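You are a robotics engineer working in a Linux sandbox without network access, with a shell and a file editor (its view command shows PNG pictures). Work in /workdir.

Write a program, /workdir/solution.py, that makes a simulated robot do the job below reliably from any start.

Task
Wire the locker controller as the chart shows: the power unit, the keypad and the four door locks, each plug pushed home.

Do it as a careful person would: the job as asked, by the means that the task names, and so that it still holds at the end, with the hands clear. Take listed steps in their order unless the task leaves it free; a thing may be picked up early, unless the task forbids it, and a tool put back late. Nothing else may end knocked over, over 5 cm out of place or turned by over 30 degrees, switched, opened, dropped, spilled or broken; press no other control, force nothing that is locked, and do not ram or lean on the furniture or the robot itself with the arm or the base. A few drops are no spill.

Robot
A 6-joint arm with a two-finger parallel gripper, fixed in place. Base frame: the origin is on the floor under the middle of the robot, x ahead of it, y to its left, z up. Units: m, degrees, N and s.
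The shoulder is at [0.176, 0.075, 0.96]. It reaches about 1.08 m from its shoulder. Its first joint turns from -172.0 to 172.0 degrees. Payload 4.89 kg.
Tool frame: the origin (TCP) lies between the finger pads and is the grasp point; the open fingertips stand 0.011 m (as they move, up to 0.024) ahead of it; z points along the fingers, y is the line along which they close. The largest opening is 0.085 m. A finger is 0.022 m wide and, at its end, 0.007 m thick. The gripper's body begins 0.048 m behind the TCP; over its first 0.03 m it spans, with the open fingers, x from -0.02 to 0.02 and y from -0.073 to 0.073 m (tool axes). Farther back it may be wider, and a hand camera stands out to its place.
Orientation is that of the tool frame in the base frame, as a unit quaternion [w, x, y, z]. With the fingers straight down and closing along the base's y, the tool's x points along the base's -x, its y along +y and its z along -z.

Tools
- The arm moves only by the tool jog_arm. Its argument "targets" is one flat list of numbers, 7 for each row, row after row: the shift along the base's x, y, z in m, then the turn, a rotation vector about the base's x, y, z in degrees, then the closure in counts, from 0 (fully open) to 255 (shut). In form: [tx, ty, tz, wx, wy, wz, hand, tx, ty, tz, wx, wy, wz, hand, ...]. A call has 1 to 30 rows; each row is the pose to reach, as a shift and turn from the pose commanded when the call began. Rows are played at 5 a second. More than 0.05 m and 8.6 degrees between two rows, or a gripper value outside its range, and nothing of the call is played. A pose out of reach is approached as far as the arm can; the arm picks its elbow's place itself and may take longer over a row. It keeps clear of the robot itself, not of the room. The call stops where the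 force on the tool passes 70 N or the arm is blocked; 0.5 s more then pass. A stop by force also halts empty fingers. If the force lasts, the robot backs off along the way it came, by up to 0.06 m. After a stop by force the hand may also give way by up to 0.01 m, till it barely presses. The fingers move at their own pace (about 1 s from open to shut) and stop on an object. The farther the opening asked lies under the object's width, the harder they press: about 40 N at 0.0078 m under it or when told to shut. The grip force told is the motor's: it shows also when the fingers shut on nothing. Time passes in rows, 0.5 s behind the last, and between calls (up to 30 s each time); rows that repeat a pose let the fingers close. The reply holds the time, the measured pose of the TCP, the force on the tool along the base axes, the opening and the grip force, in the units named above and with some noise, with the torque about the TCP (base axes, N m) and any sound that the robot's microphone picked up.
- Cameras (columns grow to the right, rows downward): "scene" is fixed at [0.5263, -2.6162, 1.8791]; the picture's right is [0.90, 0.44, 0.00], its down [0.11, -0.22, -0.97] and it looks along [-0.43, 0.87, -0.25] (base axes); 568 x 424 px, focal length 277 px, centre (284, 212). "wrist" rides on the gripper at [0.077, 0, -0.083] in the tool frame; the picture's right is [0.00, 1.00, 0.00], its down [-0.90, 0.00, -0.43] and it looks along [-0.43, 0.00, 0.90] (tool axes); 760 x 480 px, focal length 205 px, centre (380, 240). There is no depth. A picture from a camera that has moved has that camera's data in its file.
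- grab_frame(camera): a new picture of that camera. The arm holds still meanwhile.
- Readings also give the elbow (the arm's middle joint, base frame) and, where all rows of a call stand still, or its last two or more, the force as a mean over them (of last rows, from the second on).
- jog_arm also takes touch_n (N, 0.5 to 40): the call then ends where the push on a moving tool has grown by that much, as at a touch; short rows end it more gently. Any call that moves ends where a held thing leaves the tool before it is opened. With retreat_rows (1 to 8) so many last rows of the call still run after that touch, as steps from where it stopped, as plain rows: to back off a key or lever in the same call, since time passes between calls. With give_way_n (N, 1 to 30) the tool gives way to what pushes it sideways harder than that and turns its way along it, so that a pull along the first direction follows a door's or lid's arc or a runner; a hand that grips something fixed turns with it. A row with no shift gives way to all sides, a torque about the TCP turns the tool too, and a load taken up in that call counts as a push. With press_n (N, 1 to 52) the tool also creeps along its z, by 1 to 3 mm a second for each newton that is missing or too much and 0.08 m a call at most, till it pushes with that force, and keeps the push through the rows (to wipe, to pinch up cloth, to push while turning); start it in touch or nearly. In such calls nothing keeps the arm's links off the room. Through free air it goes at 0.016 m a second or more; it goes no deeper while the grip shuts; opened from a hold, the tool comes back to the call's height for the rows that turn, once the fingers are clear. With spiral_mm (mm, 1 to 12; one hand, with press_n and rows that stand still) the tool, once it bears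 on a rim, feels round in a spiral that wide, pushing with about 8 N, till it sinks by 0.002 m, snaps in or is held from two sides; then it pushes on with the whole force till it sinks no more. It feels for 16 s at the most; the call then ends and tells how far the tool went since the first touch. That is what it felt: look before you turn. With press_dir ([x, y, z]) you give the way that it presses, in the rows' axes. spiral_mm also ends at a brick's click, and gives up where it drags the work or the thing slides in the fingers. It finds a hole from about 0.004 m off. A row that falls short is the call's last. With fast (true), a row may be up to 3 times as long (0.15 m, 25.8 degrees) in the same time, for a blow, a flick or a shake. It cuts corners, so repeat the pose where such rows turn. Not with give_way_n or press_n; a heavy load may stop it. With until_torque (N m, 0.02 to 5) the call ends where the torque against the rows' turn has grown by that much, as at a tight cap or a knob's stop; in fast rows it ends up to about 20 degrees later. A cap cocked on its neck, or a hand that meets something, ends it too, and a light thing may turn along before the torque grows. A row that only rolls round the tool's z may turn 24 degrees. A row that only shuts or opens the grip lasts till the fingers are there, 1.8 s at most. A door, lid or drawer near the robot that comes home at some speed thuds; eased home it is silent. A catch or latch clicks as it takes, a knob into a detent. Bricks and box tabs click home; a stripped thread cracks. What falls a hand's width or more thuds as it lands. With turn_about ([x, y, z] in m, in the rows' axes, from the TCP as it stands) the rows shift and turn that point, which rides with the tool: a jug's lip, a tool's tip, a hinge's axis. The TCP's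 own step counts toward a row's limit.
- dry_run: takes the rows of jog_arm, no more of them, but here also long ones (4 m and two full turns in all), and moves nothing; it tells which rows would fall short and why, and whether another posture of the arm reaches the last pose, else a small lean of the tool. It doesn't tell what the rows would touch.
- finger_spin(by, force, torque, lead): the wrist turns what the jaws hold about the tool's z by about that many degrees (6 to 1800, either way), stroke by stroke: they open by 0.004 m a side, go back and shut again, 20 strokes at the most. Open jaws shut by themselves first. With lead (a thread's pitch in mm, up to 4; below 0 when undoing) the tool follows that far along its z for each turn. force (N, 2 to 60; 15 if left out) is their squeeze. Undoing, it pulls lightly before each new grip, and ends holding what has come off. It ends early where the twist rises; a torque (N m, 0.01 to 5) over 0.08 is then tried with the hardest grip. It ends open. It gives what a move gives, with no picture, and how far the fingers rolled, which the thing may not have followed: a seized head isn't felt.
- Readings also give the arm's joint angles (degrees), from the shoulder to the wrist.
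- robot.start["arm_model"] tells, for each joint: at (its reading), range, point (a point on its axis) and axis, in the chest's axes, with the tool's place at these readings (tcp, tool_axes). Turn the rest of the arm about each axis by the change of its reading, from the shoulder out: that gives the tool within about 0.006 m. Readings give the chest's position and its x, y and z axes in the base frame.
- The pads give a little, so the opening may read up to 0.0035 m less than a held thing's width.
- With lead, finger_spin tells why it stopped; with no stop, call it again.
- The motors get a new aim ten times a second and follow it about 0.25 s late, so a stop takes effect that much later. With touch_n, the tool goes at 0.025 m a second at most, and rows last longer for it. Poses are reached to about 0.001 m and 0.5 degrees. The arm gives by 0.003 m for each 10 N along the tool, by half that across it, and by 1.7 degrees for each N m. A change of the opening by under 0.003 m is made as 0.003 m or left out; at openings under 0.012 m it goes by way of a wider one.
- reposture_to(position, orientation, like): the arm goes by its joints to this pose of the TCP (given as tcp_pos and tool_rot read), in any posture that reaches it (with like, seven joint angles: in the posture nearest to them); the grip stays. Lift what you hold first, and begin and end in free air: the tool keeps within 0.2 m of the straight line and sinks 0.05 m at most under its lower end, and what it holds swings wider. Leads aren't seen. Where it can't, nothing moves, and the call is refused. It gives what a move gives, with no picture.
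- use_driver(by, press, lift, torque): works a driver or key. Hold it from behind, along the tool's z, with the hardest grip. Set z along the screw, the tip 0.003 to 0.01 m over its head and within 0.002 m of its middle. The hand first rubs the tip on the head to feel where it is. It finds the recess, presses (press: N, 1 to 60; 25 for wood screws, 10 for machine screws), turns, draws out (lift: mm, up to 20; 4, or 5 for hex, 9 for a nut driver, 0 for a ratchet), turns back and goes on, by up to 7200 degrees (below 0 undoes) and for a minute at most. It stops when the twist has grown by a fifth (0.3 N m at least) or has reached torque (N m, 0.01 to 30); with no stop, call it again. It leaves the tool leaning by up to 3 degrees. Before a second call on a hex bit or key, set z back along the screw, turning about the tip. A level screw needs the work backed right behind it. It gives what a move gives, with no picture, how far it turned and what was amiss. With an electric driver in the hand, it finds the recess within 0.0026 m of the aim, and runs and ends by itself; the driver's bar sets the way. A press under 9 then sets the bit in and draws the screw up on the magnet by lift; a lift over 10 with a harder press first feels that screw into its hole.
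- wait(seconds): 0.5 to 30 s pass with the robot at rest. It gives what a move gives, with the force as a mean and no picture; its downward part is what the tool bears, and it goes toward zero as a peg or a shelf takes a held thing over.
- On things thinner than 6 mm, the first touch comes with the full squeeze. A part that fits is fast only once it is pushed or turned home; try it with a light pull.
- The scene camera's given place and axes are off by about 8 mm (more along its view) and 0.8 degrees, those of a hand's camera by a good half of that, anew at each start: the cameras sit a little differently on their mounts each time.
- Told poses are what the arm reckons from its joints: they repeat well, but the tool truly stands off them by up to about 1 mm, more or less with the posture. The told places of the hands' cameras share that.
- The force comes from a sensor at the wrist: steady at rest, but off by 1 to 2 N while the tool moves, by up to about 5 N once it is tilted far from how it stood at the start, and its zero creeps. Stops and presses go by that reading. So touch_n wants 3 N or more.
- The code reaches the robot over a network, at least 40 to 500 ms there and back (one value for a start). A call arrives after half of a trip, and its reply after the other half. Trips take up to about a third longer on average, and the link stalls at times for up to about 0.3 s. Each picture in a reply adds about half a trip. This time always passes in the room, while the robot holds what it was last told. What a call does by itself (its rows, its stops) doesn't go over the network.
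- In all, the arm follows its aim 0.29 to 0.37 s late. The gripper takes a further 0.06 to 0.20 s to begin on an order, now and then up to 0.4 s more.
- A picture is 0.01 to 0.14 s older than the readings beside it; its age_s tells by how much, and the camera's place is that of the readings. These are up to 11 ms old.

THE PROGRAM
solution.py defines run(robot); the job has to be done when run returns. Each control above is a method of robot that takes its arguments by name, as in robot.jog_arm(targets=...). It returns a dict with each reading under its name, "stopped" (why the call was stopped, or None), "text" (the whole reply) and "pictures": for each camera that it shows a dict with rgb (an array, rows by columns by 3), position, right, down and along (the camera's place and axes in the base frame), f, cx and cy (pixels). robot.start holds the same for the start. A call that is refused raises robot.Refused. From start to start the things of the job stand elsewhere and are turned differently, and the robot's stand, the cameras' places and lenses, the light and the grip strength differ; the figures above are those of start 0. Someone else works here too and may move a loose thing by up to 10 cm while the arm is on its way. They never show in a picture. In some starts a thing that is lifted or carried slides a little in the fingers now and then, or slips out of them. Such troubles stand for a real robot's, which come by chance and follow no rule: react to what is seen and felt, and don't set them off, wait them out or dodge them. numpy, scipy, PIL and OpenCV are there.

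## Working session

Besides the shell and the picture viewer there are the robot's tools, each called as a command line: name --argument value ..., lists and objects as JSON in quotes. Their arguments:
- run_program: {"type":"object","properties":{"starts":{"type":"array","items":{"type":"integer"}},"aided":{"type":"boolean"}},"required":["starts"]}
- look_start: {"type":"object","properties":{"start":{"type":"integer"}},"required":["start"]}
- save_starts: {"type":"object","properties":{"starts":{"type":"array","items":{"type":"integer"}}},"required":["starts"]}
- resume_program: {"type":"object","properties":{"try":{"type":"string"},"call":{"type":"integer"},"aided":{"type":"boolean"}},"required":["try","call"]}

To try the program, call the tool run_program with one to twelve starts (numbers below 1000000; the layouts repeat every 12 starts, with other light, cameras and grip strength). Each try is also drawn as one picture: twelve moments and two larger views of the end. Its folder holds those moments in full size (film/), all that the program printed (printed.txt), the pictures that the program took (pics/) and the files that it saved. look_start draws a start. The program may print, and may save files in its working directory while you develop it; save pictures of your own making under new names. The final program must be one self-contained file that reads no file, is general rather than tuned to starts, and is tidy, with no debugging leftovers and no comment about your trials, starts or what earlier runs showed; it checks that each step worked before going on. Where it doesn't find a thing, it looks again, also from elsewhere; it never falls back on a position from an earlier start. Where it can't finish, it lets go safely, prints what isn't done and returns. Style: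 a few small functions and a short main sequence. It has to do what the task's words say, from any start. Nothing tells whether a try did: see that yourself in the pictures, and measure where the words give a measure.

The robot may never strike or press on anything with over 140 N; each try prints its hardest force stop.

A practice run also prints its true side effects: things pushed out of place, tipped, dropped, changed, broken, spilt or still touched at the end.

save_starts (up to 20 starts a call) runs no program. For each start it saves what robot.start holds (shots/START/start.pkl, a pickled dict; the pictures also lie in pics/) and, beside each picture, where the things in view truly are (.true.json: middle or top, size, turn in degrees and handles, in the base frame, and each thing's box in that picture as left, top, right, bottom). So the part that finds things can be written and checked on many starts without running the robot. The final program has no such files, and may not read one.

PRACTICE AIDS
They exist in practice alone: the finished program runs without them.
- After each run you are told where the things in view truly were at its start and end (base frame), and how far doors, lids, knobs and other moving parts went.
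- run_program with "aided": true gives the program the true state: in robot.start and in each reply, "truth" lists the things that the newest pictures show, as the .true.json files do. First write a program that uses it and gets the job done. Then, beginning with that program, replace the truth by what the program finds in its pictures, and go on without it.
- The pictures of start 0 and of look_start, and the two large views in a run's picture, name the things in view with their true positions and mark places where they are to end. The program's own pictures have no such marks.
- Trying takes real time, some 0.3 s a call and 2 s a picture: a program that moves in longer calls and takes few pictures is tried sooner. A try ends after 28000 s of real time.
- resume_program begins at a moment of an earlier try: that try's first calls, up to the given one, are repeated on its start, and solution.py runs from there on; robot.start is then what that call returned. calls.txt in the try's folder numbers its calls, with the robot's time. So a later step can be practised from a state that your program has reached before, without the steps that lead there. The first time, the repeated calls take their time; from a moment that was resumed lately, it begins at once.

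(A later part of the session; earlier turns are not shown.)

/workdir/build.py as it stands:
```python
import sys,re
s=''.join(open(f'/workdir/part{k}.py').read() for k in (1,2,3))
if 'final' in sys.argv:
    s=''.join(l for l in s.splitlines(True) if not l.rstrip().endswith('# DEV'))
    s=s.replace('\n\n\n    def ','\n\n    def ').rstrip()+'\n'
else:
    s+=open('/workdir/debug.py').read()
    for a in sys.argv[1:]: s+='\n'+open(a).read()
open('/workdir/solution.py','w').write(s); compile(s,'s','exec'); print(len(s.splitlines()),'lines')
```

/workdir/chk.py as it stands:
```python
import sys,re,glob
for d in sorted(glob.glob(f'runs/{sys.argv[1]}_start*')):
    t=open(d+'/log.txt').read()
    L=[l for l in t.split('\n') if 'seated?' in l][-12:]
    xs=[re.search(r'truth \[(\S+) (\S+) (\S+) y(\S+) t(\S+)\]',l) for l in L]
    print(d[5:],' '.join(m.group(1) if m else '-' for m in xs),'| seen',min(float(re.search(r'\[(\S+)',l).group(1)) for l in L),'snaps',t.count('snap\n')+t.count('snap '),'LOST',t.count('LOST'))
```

run_program --starts '[60,61,38,63,64,1049,66,67,68,69,70,1091]' --aided true

```text
start 60: the program ran to its end; ended at 1193 s after 486 calls; force stops 0; side effects: none; picture: runs/034_start60/film.png
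truly, at the start (base frame, m): black lead middle [0.532, 0.328, 0.743]; black plug middle [0.406, 0.464, 0.747], turned 43.0 degrees; black plug middle [0.657, 0.19, 0.747], turned -137.0 degrees; white lead middle [0.9, -0.049, 0.743]; white plug middle [0.747, 0.056, 0.747], turned 55.0 degrees; white plug middle [1.052, -0.156, 0.747], turned -125.0 degrees; red lead middle [0.49, 0.295, 0.743]; red plug middle [0.368, 0.438, 0.747], turned 43.0 degrees; red plug middle [0.624, 0.164, 0.747], turned -137.0 degrees; yellow lead middle [0.639, 0.191, 0.743]; yellow plug middle [0.483, 0.295, 0.747], turned 56.0 degrees; yellow plug middle [0.794, 0.085, 0.747], turned -124.0 degrees; green lead middle [0.755, -0.088, 0.745]; green plug middle [0.641, 0.061, 0.747], turned 34.0 degrees; green plug middle [0.852, -0.249, 0.747], turned -146.0 degrees; blue lead middle [0.85, -0.154, 0.743]
truly, at the end (base frame, m): black plug middle [0.725, 0.231, 0.772], turned -46.0 degrees; white lead middle [0.927, -0.057, 0.76]; white plug middle [0.867, 0.089, 0.772], turned -45.0 degrees; white plug middle [1.071, -0.116, 0.772], turned -46.0 degrees; red lead middle [0.636, 0.21, 0.759]; red plug middle [0.783, 0.175, 0.772], turned -45.0 degrees; yellow lead middle [0.695, 0.148, 0.756]; yellow plug middle [0.84, 0.118, 0.772], turned -46.0 degrees; green lead middle [0.784, 0.058, 0.759]; green plug middle [0.755, 0.203, 0.772], turned -45.0 degrees; green plug middle [0.928, 0.03, 0.772], turned -45.0 degrees; blue lead middle [0.845, 0.001, 0.76]; blue plug middle [0.812, 0.146, 0.772], turned -45.0 degrees; blue plug middle [0.992, -0.034, 0.772], turned -46.0 degrees; wiring chart middle [1.027, 0.341, 0.873], turned -36.0 degrees
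failures 4
All twelve plugs are home.

start 61: the program ran to its end; ended at 831 s after 437 calls; force stops 0; side effects: none; picture: runs/034_start61/film.png
truly, at the start (base frame, m): black lead middle [0.568, 0.297, 0.743]; black plug middle [0.422, 0.412, 0.747], turned 51.0 degrees; black plug middle [0.712, 0.18, 0.747], turned -129.0 degrees; white lead middle [0.89, -0.011, 0.743]; white plug middle [0.787, 0.143, 0.747], turned 33.0 degrees; white plug middle [0.991, -0.167, 0.747], turned -147.0 degrees; red lead middle [0.484, 0.278, 0.743]; red plug middle [0.361, 0.421, 0.747], turned 41.0 degrees; red plug middle [0.605, 0.135, 0.747], turned -139.0 degrees; yellow lead middle [0.491, 0.154, 0.743]; yellow plug middle [0.361, 0.289, 0.747], turned 44.0 degrees; yellow plug middle [0.62, 0.018, 0.747], turned -136.0 degrees; green lead middle [0.876, -0.078, 0.743]; green plug middle [0.771, 0.077, 0.747], turned 34.0 degrees; green plug middle [0.979, -0.235, 0.747], turned -146.0 degrees; blue lead middle [0.903, -0.168, 0.743]
truly, at the end (base frame, m): black lead middle [0.58, 0.29, 0.761]; black plug middle [0.725, 0.23, 0.772], turned -45.0 degrees; white lead middle [0.926, -0.057, 0.76]; white plug middle [0.867, 0.088, 0.772], turned -44.0 degrees; white plug middle [1.071, -0.116, 0.772], turned -46.0 degrees; red lead middle [0.638, 0.209, 0.758]; red plug middle [0.783, 0.175, 0.772], turned -45.0 degrees; yellow lead middle [0.695, 0.147, 0.76]; yellow plug middle [0.84, 0.118, 0.772], turned -45.0 degrees; green lead middle [0.785, 0.059, 0.755]; green plug middle [0.755, 0.203, 0.772], turned -45.0 degrees; green plug middle [0.928, 0.03, 0.772], turned -46.0 degrees; blue lead middle [0.846, 0.0, 0.756];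 blue plug middle [0.812, 0.146, 0.772], turned -44.0 degrees; blue plug middle [0.992, -0.034, 0.772], turned -45.0 degrees; wiring chart middle [1.024, 0.304, 0.873], turned -43.0 degrees
failures 1
All twelve plugs are home.

start 38: the program ran to its end; ended at 956 s after 411 calls; force stops 0; side effects: none; picture: runs/034_start38/film.png
truly, at the start (base frame, m): black lead middle [0.645, 0.34, 0.743]; black plug middle [0.52, 0.477, 0.747], turned 42.0 degrees; black plug middle [0.768, 0.201, 0.747], turned -138.0 degrees; white plug middle [1.066, -0.141, 0.747], turned -130.0 degrees; red lead middle [0.513, 0.277, 0.743]; red plug middle [0.377, 0.407, 0.747], turned 46.0 degrees; yellow lead middle [0.422, 0.33, 0.743]; yellow plug middle [0.301, 0.474, 0.747], turned 43.0 degrees; green plug middle [0.704, 0.166, 0.747], turned 40.0 degrees
truly, at the end (base frame, m): black lead middle [0.58, 0.36, 0.761]; black plug middle [0.725, 0.301, 0.772], turned -45.0 degrees; white lead middle [0.926, 0.014, 0.761]; white plug middle [0.867, 0.159, 0.772], turned -45.0 degrees; white plug middle [1.072, -0.046, 0.772], turned -46.0 degrees; red lead middle [0.696, 0.218, 0.757]; red plug middle [0.84, 0.189, 0.772], turned -45.0 degrees; yellow lead middle [0.637, 0.28, 0.759]; yellow plug middle [0.783, 0.246, 0.772], turned -45.0 degrees; green lead middle [0.782, 0.127, 0.755]; green plug middle [0.755, 0.274, 0.772], turned -45.0 degrees; green plug middle [0.928, 0.101, 0.772], turned -45.0 degrees; blue lead middle [0.845, 0.071, 0.76]; blue plug middle [0.811, 0.217, 0.772], turned -45.0 degrees; blue plug middle [0.992, 0.037, 0.772], turned -45.0 degrees; wiring chart middle [1.058, 0.383, 0.873], turned -39.0 degrees
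failures 0
All twelve plugs are home.

start 63: the program ran to its end; ended at 955 s after 486 calls; force stops 0; side effects: none; picture: runs/034_start63/film.png
truly, at the start (base frame, m): black lead middle [0.607, 0.348, 0.743]; black plug middle [0.498, 0.497, 0.747], turned 36.0 degrees; black plug middle [0.715, 0.196, 0.747], turned -144.0 degrees; white lead middle [0.858, 0.116, 0.743]; white plug middle [0.728, 0.248, 0.747], turned 44.0 degrees; red lead middle [0.536, 0.273, 0.743]; red plug middle [0.426, 0.425, 0.747], turned 35.0 degrees; red plug middle [0.643, 0.119, 0.747], turned -145.0 degrees; yellow lead middle [0.465, 0.325, 0.743]; yellow plug middle [0.373, 0.488, 0.747], turned 31.0 degrees; yellow plug middle [0.566, 0.167, 0.747], turned -149.0 degrees; green lead middle [0.908, -0.033, 0.743]; green plug middle [0.799, 0.12, 0.747], turned 35.0 degrees; blue lead middle [0.883, -0.107, 0.743]; blue plug middle [0.79, 0.056, 0.747], turned 29.0 degrees; blue plug middle [0.973, -0.271, 0.747], turned -151.0 degrees
truly, at the end (base frame, m): black lead middle [0.58, 0.36, 0.76]; black plug middle [0.725, 0.301, 0.772], turned -46.0 degrees; white lead middle [0.927, 0.014, 0.762]; white plug middle [0.867, 0.159, 0.772], turned -44.0 degrees; white plug middle [1.071, -0.046, 0.772], turned -46.0 degrees; red lead middle [0.695, 0.218, 0.757]; red plug middle [0.839, 0.189, 0.772], turned -46.0 degrees; yellow lead middle [0.637, 0.28, 0.757]; yellow plug middle [0.783, 0.245, 0.772], turned -45.0 degrees; green lead middle [0.785, 0.129, 0.756]; green plug middle [0.755, 0.274, 0.772], turned -44.0 degrees; green plug middle [0.928, 0.101, 0.772], turned -46.0 degrees; blue lead middle [0.845, 0.071, 0.76]; blue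 plug middle [0.811, 0.217, 0.772], turned -44.0 degrees; blue plug middle [0.992, 0.037, 0.772], turned -45.0 degrees
failures 2
All twelve plugs are home.

start 64: the program ran to its end; ended at 932 s after 458 calls; force stops 0; side effects: none; picture: runs/034_start64/film.png
truly, at the start (base frame, m): black lead middle [0.603, 0.325, 0.743]; black plug middle [0.737, 0.197, 0.747], turned -133.0 degrees; white lead middle [0.917, -0.001, 0.743]; white plug middle [0.781, 0.126, 0.747], turned 46.0 degrees; red lead middle [0.561, 0.221, 0.743]; red plug middle [0.399, 0.317, 0.747], turned 59.0 degrees; red plug middle [0.72, 0.123, 0.747], turned -121.0 degrees; yellow lead middle [0.406, 0.292, 0.743]; yellow plug middle [0.519, 0.142, 0.747], turned -145.0 degrees; green lead middle [0.806, 0.059, 0.743]; green plug middle [0.663, 0.18, 0.747], turned 50.0 degrees; green plug middle [0.949, -0.062, 0.747], turned -128.0 degrees; blue lead middle [0.883, -0.155, 0.743]; blue plug middle [0.733, -0.042, 0.747], turned 53.0 degrees; blue plug middle [1.032, -0.269, 0.747], turned -127.0 degrees
truly, at the end (base frame, m): black plug middle [0.69, 0.266, 0.772], turned -46.0 degrees; white lead middle [0.891, -0.022, 0.76]; white plug middle [0.831, 0.124, 0.772], turned -44.0 degrees; white plug middle [1.036, -0.081, 0.772], turned -46.0 degrees; red lead middle [0.661, 0.183, 0.756]; red plug middle [0.804, 0.154, 0.772], turned -45.0 degrees; yellow lead middle [0.601, 0.244, 0.759]; yellow plug middle [0.748, 0.21, 0.772], turned -45.0 degrees; green lead middle [0.749, 0.094, 0.755]; green plug middle [0.72, 0.238, 0.772], turned -45.0 degrees; green plug middle [0.893, 0.065, 0.772], turned -45.0 degrees; blue lead middle [0.81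, 0.036, 0.759]; blue plug middle [0.776, 0.182, 0.772], turned -45.0 degrees; blue plug middle [0.956, 0.002, 0.772], turned -46.0 degrees
failures 2
All twelve plugs are home.

start 1049: the program ran to its end; ended at 833 s after 402 calls; force stops 0; side effects: none; picture: runs/034_start1049/film.png
truly, at the start (base frame, m): black lead middle [0.577, 0.275, 0.743]; black plug middle [0.434, 0.392, 0.747], turned 50.0 degrees; black plug middle [0.72, 0.155, 0.747], turned -130.0 degrees; white lead middle [0.784, 0.062, 0.743]; white plug middle [0.63, 0.16, 0.747], turned 62.0 degrees; white plug middle [0.934, -0.045, 0.747], turned -125.0 degrees; red lead middle [0.418, 0.283, 0.743]; red plug middle [0.555, 0.156, 0.747], turned -133.0 degrees; yellow lead middle [0.393, 0.217, 0.743]; yellow plug middle [0.517, 0.077, 0.747], turned -138.0 degrees; green lead middle [0.857, -0.027, 0.743]; green plug middle [0.7, 0.067, 0.747], turned 65.0 degrees; green plug middle [1.012, -0.128, 0.747], turned -122.0 degrees; blue lead middle [0.663, -0.018, 0.743]; blue plug middle [0.539, 0.123, 0.747], turned 41.0 degrees
truly, at the end (base frame, m): white lead middle [0.856, 0.014, 0.76]; white plug middle [0.796, 0.159, 0.772], turned -45.0 degrees; white plug middle [1.001, -0.046, 0.772], turned -45.0 degrees; red plug middle [0.712, 0.246, 0.772], turned -45.0 degrees; yellow lead middle [0.624, 0.217, 0.759]; yellow plug middle [0.769, 0.189, 0.772], turned -45.0 degrees; green lead middle [0.775, 0.072, 0.756]; green plug middle [0.741, 0.217, 0.772], turned -45.0 degrees; green plug middle [0.921, 0.037, 0.772], turned -46.0 degrees; blue lead middle [0.713, 0.129, 0.757]; blue plug middle [0.857, 0.101, 0.772], turned -45.0 degrees
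failures 0
All twelve plugs are home.

start 66: the program ran to its end; ended at 885 s after 441 calls; force stops 0; side effects: none; picture: runs/034_start66/film.png
truly, at the start (base frame, m): black lead middle [0.554, 0.382, 0.743]; black plug middle [0.402, 0.488, 0.747], turned 55.0 degrees; black plug middle [0.705, 0.274, 0.747], turned -125.0 degrees; white lead middle [0.785, 0.089, 0.743]; white plug middle [0.669, 0.233, 0.747], turned 38.0 degrees; red lead middle [0.474, 0.288, 0.743]; red plug middle [0.337, 0.416, 0.747], turned 47.0 degrees; red plug middle [0.609, 0.158, 0.747], turned -133.0 degrees; yellow lead middle [0.394, 0.293, 0.743]; yellow plug middle [0.524, 0.158, 0.747], turned -136.0 degrees; green lead middle [0.77, 0.043, 0.743]; green plug middle [0.651, 0.188, 0.747], turned 39.0 degrees; green plug middle [0.886, -0.104, 0.747], turned -141.0 degrees; blue lead middle [0.866, -0.059, 0.743]; blue plug middle [0.707, 0.04, 0.747], turned 58.0 degrees
truly, at the end (base frame, m): black plug middle [0.69, 0.336, 0.772], turned -45.0 degrees; white lead middle [0.891, 0.05, 0.761]; white plug middle [0.831, 0.195, 0.772], turned -45.0 degrees; white plug middle [1.036, -0.01, 0.772], turned -46.0 degrees; red lead middle [0.661, 0.253, 0.756]; red plug middle [0.804, 0.224, 0.772], turned -45.0 degrees; yellow lead middle [0.602, 0.315, 0.759]; yellow plug middle [0.748, 0.281, 0.772], turned -45.0 degrees; green lead middle [0.749, 0.165, 0.755]; green plug middle [0.719, 0.309, 0.772], turned -45.0 degrees; green plug middle [0.893, 0.136, 0.772], turned -46.0 degrees; blue lead middle [0.81, 0.107, 0.759]; blue plug middle [0.776, 0.253, 0.772], turned -45.0 degrees; blue plug middle [0.956, 0.072, 0.772], turned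 -45.0 degrees
failures 1
All twelve plugs are home.

start 67: the program ran to its end; ended at 813 s after 405 calls; force stops 0; side effects: none; picture: runs/034_start67/film.png
truly, at the start (base frame, m): black lead middle [0.544, 0.385, 0.743]; black plug middle [0.66, 0.242, 0.747], turned -143.0 degrees; white lead middle [0.882, 0.095, 0.743]; white plug middle [0.764, 0.237, 0.747], turned 39.0 degrees; white plug middle [0.999, -0.049, 0.747], turned -141.0 degrees; red lead middle [0.532, 0.27, 0.743]; red plug middle [0.381, 0.383, 0.747], turned 53.0 degrees; red plug middle [0.68, 0.156, 0.747], turned -127.0 degrees; yellow lead middle [0.466, 0.391, 0.744]; yellow plug middle [0.638, 0.317, 0.748], turned -109.0 degrees; green lead middle [0.868, -0.013, 0.744]; green plug middle [0.74, 0.121, 0.747], turned 43.0 degrees; green plug middle [0.999, -0.143, 0.747], turned -136.0 degrees; blue lead middle [0.908, -0.042, 0.743]; blue plug middle [0.819, 0.121, 0.747], turned 29.0 degrees; blue plug middle [0.995, -0.207, 0.747], turned -152.0 degrees
truly, at the end (base frame, m): black plug middle [0.725, 0.301, 0.772], turned -46.0 degrees; white lead middle [0.925, 0.014, 0.759]; white plug middle [0.867, 0.159, 0.772], turned -45.0 degrees; white plug middle [1.071, -0.045, 0.772], turned -47.0 degrees; red lead middle [0.696, 0.217, 0.758]; red plug middle [0.84, 0.189, 0.772], turned -46.0 degrees; yellow lead middle [0.638, 0.281, 0.756]; yellow plug middle [0.783, 0.246, 0.772], turned -46.0 degrees; green lead middle [0.784, 0.13, 0.757]; green plug middle [0.755, 0.274, 0.772], turned -45.0 degrees; green plug middle [0.928, 0.101, 0.772], turned -46.0 degrees; blue lead middle [0.846, 0.072, 0.756]; blue plug middle [0.812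, 0.217, 0.772], turned -45.0 degrees; blue plug middle [0.992, 0.037, 0.772], turned -45.0 degrees; wiring chart middle [1.015, 0.388, 0.873], turned -47.0 degrees
failures 0
All twelve plugs are home.

start 68: the program ran to its end; ended at 1103 s after 474 calls; force stops 0; side effects: none; picture: runs/034_start68/film.png
truly, at the start (base frame, m): black plug middle [0.694, -0.366, 0.747], turned 138.0 degrees; white lead middle [0.411, -0.606, 0.743]; white plug middle [0.568, -0.508, 0.747], turned -58.0 degrees; white plug middle [0.253, -0.702, 0.747], turned 122.0 degrees; red lead middle [0.72, -0.298, 0.743]; red plug middle [0.592, -0.435, 0.747], turned 138.0 degrees; green lead middle [0.39, -0.474, 0.744]; green plug middle [0.272, -0.617, 0.747], turned 133.0 degrees; blue lead middle [0.373, -0.436, 0.743]; blue plug middle [0.211, -0.531, 0.747], turned 120.0 degrees
truly, at the end (base frame, m): white lead middle [0.403, -0.608, 0.76]; white plug middle [0.548, -0.548, 0.772], turned -135.0 degrees; white plug middle [0.343, -0.753, 0.772], turned -136.0 degrees; red lead middle [0.608, -0.377, 0.755]; red plug middle [0.578, -0.522, 0.772], turned -135.0 degrees; green lead middle [0.46, -0.528, 0.757]; green plug middle [0.606, -0.493, 0.772], turned -135.0 degrees; green plug middle [0.426, -0.674, 0.772], turned -135.0 degrees; blue lead middle [0.519, -0.465, 0.757]; blue plug middle [0.489, -0.61, 0.772], turned -135.0 degrees; wiring chart middle [0.779, -0.719, 0.873], turned -147.0 degrees
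failures 1
All twelve plugs are home.

start 69: the program ran to its end; ended at 962 s after 463 calls; force stops 0; side effects: none; picture: runs/034_start69/film.png
truly, at the start (base frame, m): black lead middle [0.542, 0.259, 0.744]; black plug middle [0.398, 0.375, 0.747], turned 51.0 degrees; black plug middle [0.684, 0.139, 0.747], turned -129.0 degrees; white lead middle [0.879, -0.041, 0.745]; white plug middle [0.726, 0.072, 0.747], turned 49.0 degrees; white plug middle [1.006, -0.171, 0.747], turned -131.0 degrees; red lead middle [0.582, 0.206, 0.743]; red plug middle [0.487, 0.368, 0.747], turned 30.0 degrees; red plug middle [0.674, 0.044, 0.747], turned -150.0 degrees; yellow lead middle [0.444, 0.239, 0.743]; yellow plug middle [0.592, 0.124, 0.747], turned -128.0 degrees; green lead middle [0.886, -0.132, 0.743]; green plug middle [0.802, 0.035, 0.747], turned 26.0 degrees; green plug middle [0.968, -0.301, 0.747], turned -154.0 degrees; blue lead middle [0.771, -0.098, 0.743]; blue plug middle [0.622, 0.015, 0.747], turned 53.0 degrees
truly, at the end (base frame, m): black plug middle [0.69, 0.195, 0.772], turned -45.0 degrees; white lead middle [0.888, -0.092, 0.76]; white plug middle [0.831, 0.053, 0.772], turned -44.0 degrees; white plug middle [1.036, -0.152, 0.772], turned -46.0 degrees; red lead middle [0.661, 0.112, 0.755]; red plug middle [0.804, 0.083, 0.772], turned -45.0 degrees; yellow lead middle [0.601, 0.174, 0.759]; yellow plug middle [0.748, 0.14, 0.772], turned -45.0 degrees; green lead middle [0.813, -0.033, 0.755]; green plug middle [0.776, 0.111, 0.772], turned -45.0 degrees; green plug middle [0.956, -0.069, 0.772], turned -45.0 degrees; blue lead middle [0.748, 0.023, 0.76]; blue plug middle [0.719, 0.168, 0.772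], turned -44.0 degrees; blue plug middle [0.893, -0.005, 0.772], turned -45.0 degrees
failures 3
All twelve plugs are home.

start 70: the program ran to its end; ended at 823 s after 414 calls; force stops 0; side effects: none; picture: runs/034_start70/film.png
truly, at the start (base frame, m): black lead middle [0.549, 0.37, 0.743]; black plug middle [0.42, 0.503, 0.747], turned 44.0 degrees; black plug middle [0.677, 0.235, 0.747], turned -136.0 degrees; white lead middle [0.842, -0.005, 0.743]; white plug middle [0.722, 0.135, 0.747], turned 40.0 degrees; white plug middle [0.962, -0.147, 0.747], turned -140.0 degrees; red lead middle [0.492, 0.305, 0.743]; red plug middle [0.359, 0.438, 0.747], turned 45.0 degrees; red plug middle [0.623, 0.172, 0.747], turned -135.0 degrees; yellow lead middle [0.401, 0.214, 0.743]; yellow plug middle [0.528, 0.077, 0.747], turned -137.0 degrees; green lead middle [0.908, -0.089, 0.745]; green plug middle [0.736, -0.008, 0.747], turned 57.0 degrees; green plug middle [1.051, -0.211, 0.747], turned -123.0 degrees; blue lead middle [0.816, -0.072, 0.743]; blue plug middle [0.707, 0.08, 0.747], turned 35.0 degrees
truly, at the end (base frame, m): white lead middle [0.893, -0.02, 0.758]; white plug middle [0.831, 0.124, 0.772], turned -44.0 degrees; white plug middle [1.036, -0.081, 0.772], turned -45.0 degrees; red lead middle [0.603, 0.246, 0.756]; red plug middle [0.748, 0.21, 0.772], turned -45.0 degrees; yellow lead middle [0.66, 0.182, 0.759]; yellow plug middle [0.804, 0.154, 0.772], turned -45.0 degrees; green lead middle [0.826, 0.069, 0.757]; green plug middle [0.776, 0.182, 0.772], turned -45.0 degrees; green plug middle [0.956, 0.002, 0.772], turned -46.0 degrees; blue lead middle [0.748, 0.095, 0.756]; blue plug middle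 [0.72, 0.238, 0.772], turned -45.0 degrees; blue plug middle [0.893, 0.065, 0.772], turned -45.0 degrees
failures 0
All twelve plugs are home.

start 1091: the program ran to its end; ended at 845 s after 405 calls; force stops 0; side effects: none; picture: runs/034_start1091/film.png
truly, at the start (base frame, m): black lead middle [0.602, 0.292, 0.743]; black plug middle [0.466, 0.419, 0.747], turned 47.0 degrees; black plug middle [0.737, 0.165, 0.747], turned -133.0 degrees; white plug middle [0.651, 0.165, 0.747], turned 48.0 degrees; red lead middle [0.427, 0.344, 0.743]; red plug middle [0.326, 0.503, 0.747], turned 32.0 degrees; red plug middle [0.526, 0.186, 0.747], turned -148.0 degrees; yellow lead middle [0.446, 0.148, 0.743]; yellow plug middle [0.316, 0.283, 0.747], turned 44.0 degrees; yellow plug middle [0.574, 0.011, 0.747], turned -136.0 degrees; green lead middle [0.909, -0.073, 0.743]; green plug middle [0.754, 0.032, 0.747], turned 57.0 degrees; blue lead middle [0.808, -0.145, 0.743]; blue plug middle [0.671, -0.016, 0.747], turned 46.0 degrees; blue plug middle [0.942, -0.276, 0.747], turned -134.0 degrees
truly, at the end (base frame, m): white lead middle [0.856, 0.014, 0.76]; white plug middle [0.796, 0.159, 0.772], turned -44.0 degrees; white plug middle [1.001, -0.046, 0.772], turned -45.0 degrees; red plug middle [0.712, 0.246, 0.772], turned -45.0 degrees; yellow lead middle [0.624, 0.217, 0.76]; yellow plug middle [0.769, 0.189, 0.772], turned -45.0 degrees; green lead middle [0.776, 0.071, 0.756]; green plug middle [0.741, 0.217, 0.772], turned -45.0 degrees; green plug middle [0.921, 0.037, 0.772], turned -46.0 degrees; blue lead middle [0.712, 0.13, 0.758]; blue plug middle [0.857, 0.101, 0.772], turned -46.0 degrees; wiring chart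 middle [0.917, 0.376, 0.873], turned -53.0 degrees
failures 0
All twelve plugs are home.
```

```bash
cd /workdir && python3 build.py final; ls runs | tail -2
```

```text
974 lines
034_start69
034_start70
```

```bash
cd /workdir && ls && python3 chk.py 034 2>&1 | tail -40; python3 t25.py 034 2>&1 | tail -40
```

```text
ba.py
base0.py
build.py
cal.pkl
charts.pkl
chk.py
ctx.py
debug.py
dev.py
ds.py
ev.pkl
ev.py
evp.py
fr.py
kin.py
lg.py
mkctx.py
mont.py
o1.txt
o2.txt
part1.py
part1_v5.py
part2.py
part2_old.py
part2_v2.py
part2_v3.py
part2_v4.py
part3.py
part3_v1.py
part3_v3.py
part3_v4.py
part3_v5.py
part3_v6.py
part3_v7.py
part3_v8.py
pics
rec.py
runs
shots
so.py
solution.py
solution_023.py
start0
t1.py
t10.py
t11.py
t12.py
t13.py
t14.py
t15.py
t16.py
t17.py
t18.py
t19.py
t2.py
t20.py
t21.py
t22.py
t23.py
t24.py
t25.py
t3.py
t4.py
t5.py
t6.py
t7.py
t8.py
t9.py
x1.py
x2.py
x3.py
x4.py
x5.py
x6.py
034_start1049 0.8 0.7 0.7 0.8 0.7 0.7 0.7 0.7 0.6 0.7 0.7 0.5 | seen 0.2 snaps 16 LOST 0
034_start1091 -1.3 -0.4 -0.2 -0.7 0.0 0.1 0.2 0.3 0.2 0.5 0.7 0.8 | seen -0.1 snaps 13 LOST 0
034_start38 -0.2 0.5 -0.1 0.0 0.7 0.7 0.1 0.8 0.7 0.9 1.0 1.0 | seen 0.5 snaps 15 LOST 0
034_start60 -0.2 0.4 0.4 0.5 0.4 0.4 0.4 0.4 1.0 0.4 0.4 0.3 | seen -0.3 snaps 15 LOST 0
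034_start61 -0.1 0.5 0.4 -0.3 0.3 0.3 0.2 0.2 0.0 0.1 0.0 -0.2 | seen -0.5 snaps 14 LOST 0
034_start63 -0.3 0.2 -0.6 -0.6 0.0 -0.7 -0.8 -0.8 -0.3 -0.2 -0.3 -1.3 | seen -0.7 snaps 12 LOST 0
034_start64 0.8 0.9 1.1 1.3 1.3 1.3 1.4 1.5 1.4 1.7 1.8 1.9 | seen 0.3 snaps 13 LOST 0
034_start66 -0.2 0.5 0.5 -0.1 -0.2 0.5 0.5 -0.1 0.4 0.6 -0.1 0.5 | seen -0.3 snaps 16 LOST 0
034_start67 -0.2 0.6 0.7 0.1 0.8 0.8 0.9 0.9 0.9 1.1 1.2 1.2 | seen -0.2 snaps 17 LOST 0
034_start68 0.8 1.3 0.5 0.5 1.1 1.0 0.3 1.0 0.1 0.1 0.8 -0.2 | seen -0.6 snaps 13 LOST 0
034_start69 -0.1 -0.2 -0.1 -0.0 -0.1 0.7 -0.0 -0.0 -0.1 0.7 0.1 -0.0 | seen -0.5 snaps 14 LOST 0
034_start70 0.8 0.7 0.8 0.9 0.8 0.8 0.8 0.8 0.7 0.9 0.9 0.8 | seen -0.5 snaps 15 LOST 0
144 percentiles 0,1,5,25,50,75,95,100
seen after [-1.  -0.8 -0.5 -0.2 -0.   0.2  0.4  0.7]
true after [-1.5 -1.  -0.6 -0.2  0.   0.1  0.6  0.7]
seen end [-1.  -1.  -0.7 -0.2  0.   0.1  0.4  0.8]
true end [-1.5 -1.  -0.7 -0.2  0.   0.1  0.5  0.7]
median seen [-0.  -0.  -0.   0.2  0.4  0.6  1.   1. ]
034_start1091 power unit pushes 2 tool -0.4 after -0.7 -1.5 end -0.4 -1.5 yaw 0.5
173 [-6.3   -4.94  -1.8    5.74   7.796  9.7  ]
Traceback (most recent call last):
  File "/workdir/t25.py", line 27, in <module>
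    print('force of proud ones',F[m<-0.9].round(0).tolist()); print('depth where pulled',m[F[:,0]>2].round(1),F[F[:,0]>2,0])
                                ~^^^^^^^^
IndexError: boolean index did not match indexed array along axis 0; size of axis is 173 but size of corresponding boolean axis is 144
```

```bash
cd /workdir && cp solution.py /tmp/sol_before.py && python3 build.py final && cmp solution.py /tmp/sol_before.py && wc -l solution.py && sed -n 1,330p solution.py
```

```text
974 lines
974 solution.py
"""Wires the locker controller as its chart shows.

Work is done in the bench frame: the origin is on the bench top under the middle of the
controller's front, x points into the sockets, y to the left, z up. Poses are 4x4 matrices.
A plug's frame sits in the middle of its body, with x toward its pin.
"""
import functools
import itertools
from collections import Counter, namedtuple

import cv2
import numpy as np
from numpy.linalg import inv, norm
from scipy import ndimage
from scipy.optimize import least_squares, linear_sum_assignment
from scipy.spatial.transform import Rotation

# The equipment, in m. Socket offsets only centre the search for each socket.
SOCKETS = {
    "power unit": (0.39, "round"), "lock 1": (0.275, "square"), "lock 2": (0.185, "square"),
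    "POWER": (0.10, "round"), "A": (0.06, "square"), "B": (0.02, "square"),
    "C": (-0.02, "square"), "D": (-0.06, "square"), "KEYS": (-0.10, "flat"),
    "lock 3": (-0.185, "square"), "lock 4": (-0.275, "square"), "keypad": (-0.39, "flat"),
}
MOUTH = {"round": (0.0062, 0.0062), "square": (0.0128, 0.0092), "flat": (0.0132, 0.0057)}
SOCKET_HEIGHT, DEVICE_HEIGHT = 0.032, 0.050
LID = (0.076, 0.246)


# ---------------------------------------------------------------- geometry

def pose(position=(0, 0, 0), yaw=0.0, pitch=0.0, roll=0.0):
    matrix = np.eye(4)
    matrix[:3, :3] = Rotation.from_euler("ZYX", [yaw, pitch, roll], degrees=True).as_matrix()
    matrix[:3, 3] = position
    return matrix


def hand(position, yaw=0.0, lean=0.0):
    """Fingers down and leaning forward along yaw, with the camera behind them."""
    return pose(position, yaw, 180 - lean)


def twist(vector):
    """The pose of a shift (m) followed by a rotation vector (rad)."""
    matrix = pose(vector[:3])
    matrix[:3, :3] = Rotation.from_rotvec(vector[3:6]).as_matrix()
    return matrix


def turned(matrix, point, yaw):
    """A pose, turned about the vertical through a point."""
    return pose(point, yaw) @ pose(-point) @ matrix


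def heading(vector):
    return np.degrees(np.arctan2(vector[1], vector[0]))


def apply(matrix, points):
    return np.asarray(points) @ matrix[:3, :3].T + matrix[:3, 3]


class View(namedtuple("View", "rgb camera f centre shares", defaults=[None])):
    """A picture with its camera's pose and, once tinted, each pixel's share of each lead's colour."""

    def moved(self, before=np.eye(4), after=np.eye(4)):
        return self._replace(camera=before @ self.camera @ after)

    def project(self, points):
        local = (points - self.camera[:3, 3]) @ self.camera[:3, :3]
        return self.centre + self.f * local[..., :2] / np.maximum(local[..., 2:], 1e-6)

    def rays(self, pixels):
        local = np.insert((pixels - self.centre) / self.f, 2, 1.0, axis=-1)
        return local / norm(local, axis=-1, keepdims=True) @ self.camera[:3, :3].T

    def sample(self, points, image=None):
        """What the picture shows at a grid of points."""
        pixels = self.project(points).clip(-9, 9999).astype(np.float32)
        image = self.rgb if image is None else image
        return cv2.remap(image.astype(np.float32), pixels[..., 0], pixels[..., 1], cv2.INTER_LINEAR)


def grid(xs, ys, zs):
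    """Points of a plane: one of the three arguments is a number."""
    return np.stack(np.meshgrid(xs, ys, zs, indexing="ij"), -1).squeeze()


def view_of(picture):
    camera = pose(picture["position"])
    camera[:3, :3] = Rotation.from_matrix(np.c_[picture["right"], picture["down"], picture["along"]]).as_matrix()
    return View(picture["rgb"], camera, picture["f"], np.array([picture["cx"], picture["cy"]]) - 0.5)


# ---------------------------------------------------------------- devices and chart

def green_mask(rgb):
    """The pixels that are green against the picture's own colour cast."""
    red, green, blue = np.moveaxis(np.log(cv2.GaussianBlur(rgb.astype(np.float32), (0, 0), 0.8) + 4), -1, 0)
    greenness = 2 * green - red - blue
    return ((greenness > np.median(greenness) + 0.5) & (green > red + 0.14)).astype(np.uint8)


def outlines(mask, gap):
    """The outlines of a mask's patches, joined across gaps of this many rows and columns."""
    joined = cv2.morphologyEx(mask, cv2.MORPH_CLOSE, np.ones(gap))
    return cv2.findContours(joined, cv2.RETR_EXTERNAL, cv2.CHAIN_APPROX_NONE)[0]


def find_controller(view):
    """The bench frame as the controller's green lid gives it, or None. The lid's size tells its depth."""
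    step, eye = 0.002, view.camera[:3, 3]
    points = grid(np.arange(-0.6, 1.3, step), np.arange(-1.3, 1.3, step), 0.8)
    green = (view.sample(points, green_mask(view.rgb)) > 0.5).astype(np.uint8)
    found = []
    for contour in outlines(green, (5, 5)) + outlines(green, (15, 15)):
        corners = points[0, 0] + step * np.c_[cv2.boxPoints(cv2.minAreaRect(contour))[:, ::-1], np.zeros(4)]
        short, long = sorted(np.diff(corners[:3], axis=0), key=norm)
        scale = LID[1] / max(norm(long), step)
        misfit = abs(scale * norm(short) - LID[0])
        middle = eye + scale * (corners.mean(0) - eye)
        faces_robot = abs(short @ middle) > 0.6 * norm(short) * norm(middle[:2])
        if 0.8 < scale < 1.25 and misfit < 0.015 and faces_robot:
            inward = short / norm(short) * np.sign(short @ middle)
            front = middle - inward * (LID[0] / 2 + 0.003) - (0, 0, DEVICE_HEIGHT)
            found.append((misfit, pose(front, heading(inward))))
    return min(found, key=lambda item: item[0])[1] if found else None


def socket_template(kind, dark_face, step):
    y, z = np.meshgrid(np.arange(-0.011, 0.0111, step), np.arange(-0.008, 0.0081, step), indexing="ij")
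    width, height = MOUTH[kind]
    outside = np.hypot(y, z) - width / 2 if kind == "round" else np.maximum(abs(y) - width / 2, abs(z) - height / 2)
    shade = np.where(outside < 0, 0.0, np.where(outside < 0.001, 1.0, 0.07 if dark_face else 0.85))
    return ndimage.gaussian_filter(shade, 0.0005 / step).astype(np.float32)


def spot_socket(view, name, guess, reach):
    """The pixel of a socket's middle, looked for within reach of guess, or None."""
    step = 0.00025
    ray = guess - view.camera[:3, 3]
    pixel = view.project(guess)
    if norm(ray) > 0.27 or ray[0] < 0.5 * norm(ray) or not (
            40 < pixel[0] < 720 and 25 < pixel[1] < 232 + 0.3 * max(abs(pixel[0] - 380) - 50, 0)):
        return None
    kind = SOCKETS[name][1]
    template = socket_template(kind, name.isupper() or name == "keypad", step)
    ys, zs = (guess[k] + np.arange(-reach - half, reach + half, step) for k, half in ((1, 0.011), (2, 0.008)))
    face = cv2.GaussianBlur(view.sample(grid(guess[0], ys, zs)).mean(-1), (0, 0), 1.0)
    score = cv2.matchTemplate(face, template, cv2.TM_CCOEFF_NORMED)
    peak = np.unravel_index(score.argmax(), score.shape)
    if score[peak] < 0.6 or min(peak) < 2 or min(np.subtract(score.shape, peak)) < 3:
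        return None
    row, column = np.add(ndimage.center_of_mass(np.maximum(score - 0.85 * score[peak], 0)),
                         np.subtract(template.shape, 1) / 2)
    return view.project(np.array([guess[0], ys[0] + row * step, zs[0] + column * step]))


def adjust(views, sockets, mount, reach):
    """Refines the sockets' places together with the way the camera sits on its mount."""
    sightings = []
    for index, view in enumerate(views):
        for number, name in enumerate(SOCKETS):
            pixel = spot_socket(view.moved(after=twist(mount)), name, sockets[number], reach)
            if pixel is not None:
                sightings.append((index, number, *pixel))
    sightings = np.array(sightings).reshape(-1, 4)
    which_view, which_socket = sightings[:, :2].astype(int).T

    def errors(unknowns):
        places = unknowns[6:].reshape(-1, 3)
        pixels = np.array([view.moved(after=twist(unknowns[:6])).project(places) for view in views])
        return np.r_[(pixels[which_view, which_socket] - sightings[:, 2:]).ravel(),
                     20 * unknowns[:6], 2 * (places - sockets).ravel()]

    fit = least_squares(errors, np.r_[mount, sockets.ravel()], loss="soft_l1", f_scale=0.3, x_scale=0.001)
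    misses = norm(fit.fun[:2 * len(sightings)].reshape(-1, 2), axis=1)
    support = np.bincount(which_socket[misses < 1.0], minlength=len(SOCKETS))
    return fit.x[6:].reshape(-1, 3), fit.x[:6], support


def row_frame(sockets):
    """The bench frame that a row of sockets gives."""
    slope, offset = np.polyfit(sockets[:, 1], sockets[:, 0], 1)
    middle = sockets[[name.isupper() for name in SOCKETS]].mean(0)
    return pose([offset + slope * middle[1], middle[1], sockets[:, 2].mean() - SOCKET_HEIGHT],
                -np.degrees(np.arctan(slope)))


GLYPHS = {"A": ".###. .###. ##.## ##.## ##### ##### ##.##", "B": "####. ##.## ##.## ####. ##.## ##.## #####",
          "C": ".###. ##.## ##.## ##... ##.## ##.## .###.", "D": "####. ##.## ##.## ##.## ##.## ##.## ####."}


def letter_on(view, hull):
    """The white letter on one of the chart's green tags, upright and scaled to 10 x 14."""
    corners = cv2.approxPolyN(hull, 4).reshape(4, 2).astype(np.float32)
    offsets = corners - corners.mean(0)
    corners = corners[np.argsort(np.arctan2(offsets[:, 1], offsets[:, 0]))]
    warp = cv2.getPerspectiveTransform(corners, np.float32([[240, 90], [0, 90], [0, 0], [240, 0]]))
    tag = cv2.warpPerspective(view.rgb[..., 0].astype(np.float32), warp, (240, 90), flags=cv2.INTER_CUBIC)[7:-7, 70:-70]
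    rows, columns = np.nonzero(tag > (np.median(tag) + np.percentile(tag, 97)) / 2)
    letter = tag[rows.min():rows.max() + 1, columns.min():columns.max() + 1]
    return cv2.resize(letter, (10, 14), interpolation=cv2.INTER_AREA)


def letter_tags(view):
    """The outlines of the chart's green tags that bear a single letter, from top to bottom."""
    green = green_mask(view.rgb)
    tags = []
    for contour in outlines(green, (1, 25)):
        hull = cv2.convexHull(contour)
        left, top, width, height = cv2.boundingRect(hull)
        band = green[top + height // 3:top + 2 * height // 3, left:left + width]
        if 500 < cv2.contourArea(hull) < 12000 and 1.4 < width / height < 4.5 and 0.6 < band.min(0).mean() < 0.93:
            tags.append((top + height / 2, hull))
    return [hull for _, hull in sorted(tags, key=lambda tag: -tag[0])]


def read_chart(view):
    """The letters beside LOCK 1 to LOCK 4, or None."""
    tags = letter_tags(view)
    if len(tags) != 4:
        return None
    glyphs = [np.kron([[c == "#" for c in row] for row in rows.split()], np.ones((2, 2))) for rows in GLYPHS.values()]
    glyphs = np.array([ndimage.gaussian_filter(glyph, 1.0, mode="constant").ravel() for glyph in glyphs])
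    letters = np.array([letter_on(view, tag).ravel() for tag in tags])
    likeness = np.corrcoef(letters - letters.mean(0), glyphs - glyphs.mean(0))[:4, 4:]
    rows, columns = linear_sum_assignment(-likeness)
    return [list(GLYPHS)[k] for k in columns] if likeness[rows, columns].min() > 0.2 else None


# ---------------------------------------------------------------- plugs

# Each lead's look against the bench top: log red/green, log blue/green, half the log brightness.
TINTS = {"black": (0.145, -0.09, -0.38), "white": (0.16, -0.16, 0.22), "red": (1.08, -0.21, -0.16),
         "yellow": (0.36, -1.27, -0.02), "green": (-0.51, -0.54, -0.18), "blue": (-0.21, 0.40, -0.09)}
COLOURED = ("red", "yellow", "green", "blue")
PINS = {"round": (0.009, 0.005, 0.005), "square": (0.012, 0.0113, 0.0078), "flat": (0.008, 0.011, 0.0045)}
BODY = np.array([0.028, 0.016, 0.015])
TAIL = -0.026

Plug = namedtuple("Plug", "colour pose score")


def pin_of(colour):
    return PINS[{"black": "round", "white": "flat"}.get(colour, "square")]


def box(size, middle=(0, 0, 0)):
    return np.array(list(itertools.product((-0.5, 0.5), repeat=3))) * size + middle


def ring(x, radius):
    return [(x, radius * np.cos(angle), radius * np.sin(angle)) for angle in np.arange(8) * np.pi / 4]


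RELIEF = ring(-BODY[0] / 2, 0.005) + ring(TAIL, 0.0023)
STUB = ring(TAIL, 0.0023) + ring(TAIL - 0.012, 0.0023)


def tinted(view):
    """The view with its colour shares, judged against the bench top around each pixel."""
    logs = np.log(cv2.GaussianBlur(view.rgb.astype(np.float32), (0, 0), 0.6) + 8)
    tints = logs @ np.float32([[1, 0, 1 / 6], [-1, -1, 1 / 6], [0, 1, 1 / 6]])
    coarse = cv2.resize(tints, None, fx=0.125, fy=0.125, interpolation=cv2.INTER_AREA)
    rays = view.rays(grid(np.arange(4, tints.shape[0], 8), np.arange(4, tints.shape[1], 8), 0)[..., 1::-1])
    hits = view.camera[:3, 3] + rays * view.camera[2, 3] / np.maximum(-rays[..., 2:], 1e-6)
    bench = (hits[..., 0] > -0.29) & (hits[..., 0] < -0.01) & (abs(hits[..., 1]) < 0.6)
    bench[30:] = False
    usual = np.median(coarse[bench] if bench.any() else coarse.reshape(-1, 3), axis=0)
    bare = (bench & (norm(coarse - usual, axis=-1) < 0.12)).astype(np.float32)[..., None]
    local = (ndimage.gaussian_filter(coarse * bare, (5, 5, 0)) + 0.02 * usual) / (
        ndimage.gaussian_filter(bare, (5, 5, 0)) + 0.02)
    tints -= cv2.resize(local, tints.shape[1::-1])
    return view._replace(shares={colour: share(tints, colour) for colour in TINTS})


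def share(tints, colour):
    """How much of a pixel has this colour, from 0 to 1. Black is told from shadow mainly by its hue."""
    weights = np.float32([1, 1, 0.5 if colour == "black" else 1])
    tints, axis = tints * weights, np.float32(TINTS[colour]) * weights
    along = tints @ axis / (axis @ axis)
    across = norm(tints - along[..., None] * axis, axis=-1) / norm(axis)
    return np.clip((along - 0.3) / 0.4, 0, 1) * np.clip(3.5 - 5 * across / np.maximum(along, 0.8), 0, 1)


def foreign(view, colour, among=TINTS):
    """How much of each pixel belongs to other leads."""
    return np.minimum(sum(view.shares[other] for other in among if other != colour), 1)


def cover(view, points, pixels, rim=0.0):
    """How much of each pixel a convex body covers, from 0 to 1. rim rounds it out, in m."""
    corners = view.project(points)
    corners = corners[cv2.convexHull(corners.astype(np.float32), returnPoints=False).ravel()]
    edges = np.roll(corners, -1, axis=0) - corners
    normals = edges[:, ::-1] * (1, -1) / (norm(edges, axis=1, keepdims=True) + 1e-9)
    outside = (np.tensordot(normals, pixels, (1, 2)) - (corners * normals).sum(1)[:, None, None]).max(0)
    scale = view.f / max((points[0] - view.camera[:3, 3]) @ view.camera[:3, 2], 0.01)
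    return 0.5 - 0.5 * np.tanh((outside - rim * scale) / 0.6)


def drawing(view, colour, plug_pose, pixels):
    """One layer for each part of a plug that has a shade of its own."""
    def part(points, rim=0.0):
        return cover(view, apply(plug_pose, points), pixels, rim)

    length, width, height = pin_of(colour)
    toward = np.sign(apply(inv(plug_pose), view.camera[:3, 3])[0])
    pin = [part(box((length, width, height), ((BODY[0] + length) / 2, 0, 0))),
           part(box((length - 0.001, width, 0), ((BODY[0] + length - 0.001) / 2, 0, height / 2)))]
    body = [part(box(BODY - 0.002), 0.0008), part(box((0, 0.015, 0.014), (toward * 0.0137, 0, 0))),
            part(box((0.0262, 0.0147, 0), (0, 0, 0.007)))]
    relief = [part(RELIEF)]
    near, far = (pin, relief) if toward > 0 else (relief, pin)
    return np.dstack([layer * (1 - body[0]) for layer in far] + [layer * (1 - near[0]) for layer in body] + near)


def detail(image, blur):
    """The image without its grain and its soft shadows."""
    image = image.astype(np.float64)
    return cv2.GaussianBlur(image, (0, 0), blur) - cv2.GaussianBlur(image, (0, 0), 2 * blur + 1.2)


def patch(view, colour, plug_pose, blur, half_width, pin=True):
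    """The pixels round a plug, which of them count, and their detail."""
    ahead = pin_of(colour)[0] if pin else -0.011
    region = apply(plug_pose, box((0.044 + ahead, 2 * half_width, 0.019), (ahead / 2, 0, 0)))
    corners, size = view.project(region), view.rgb.shape[1::-1]
```

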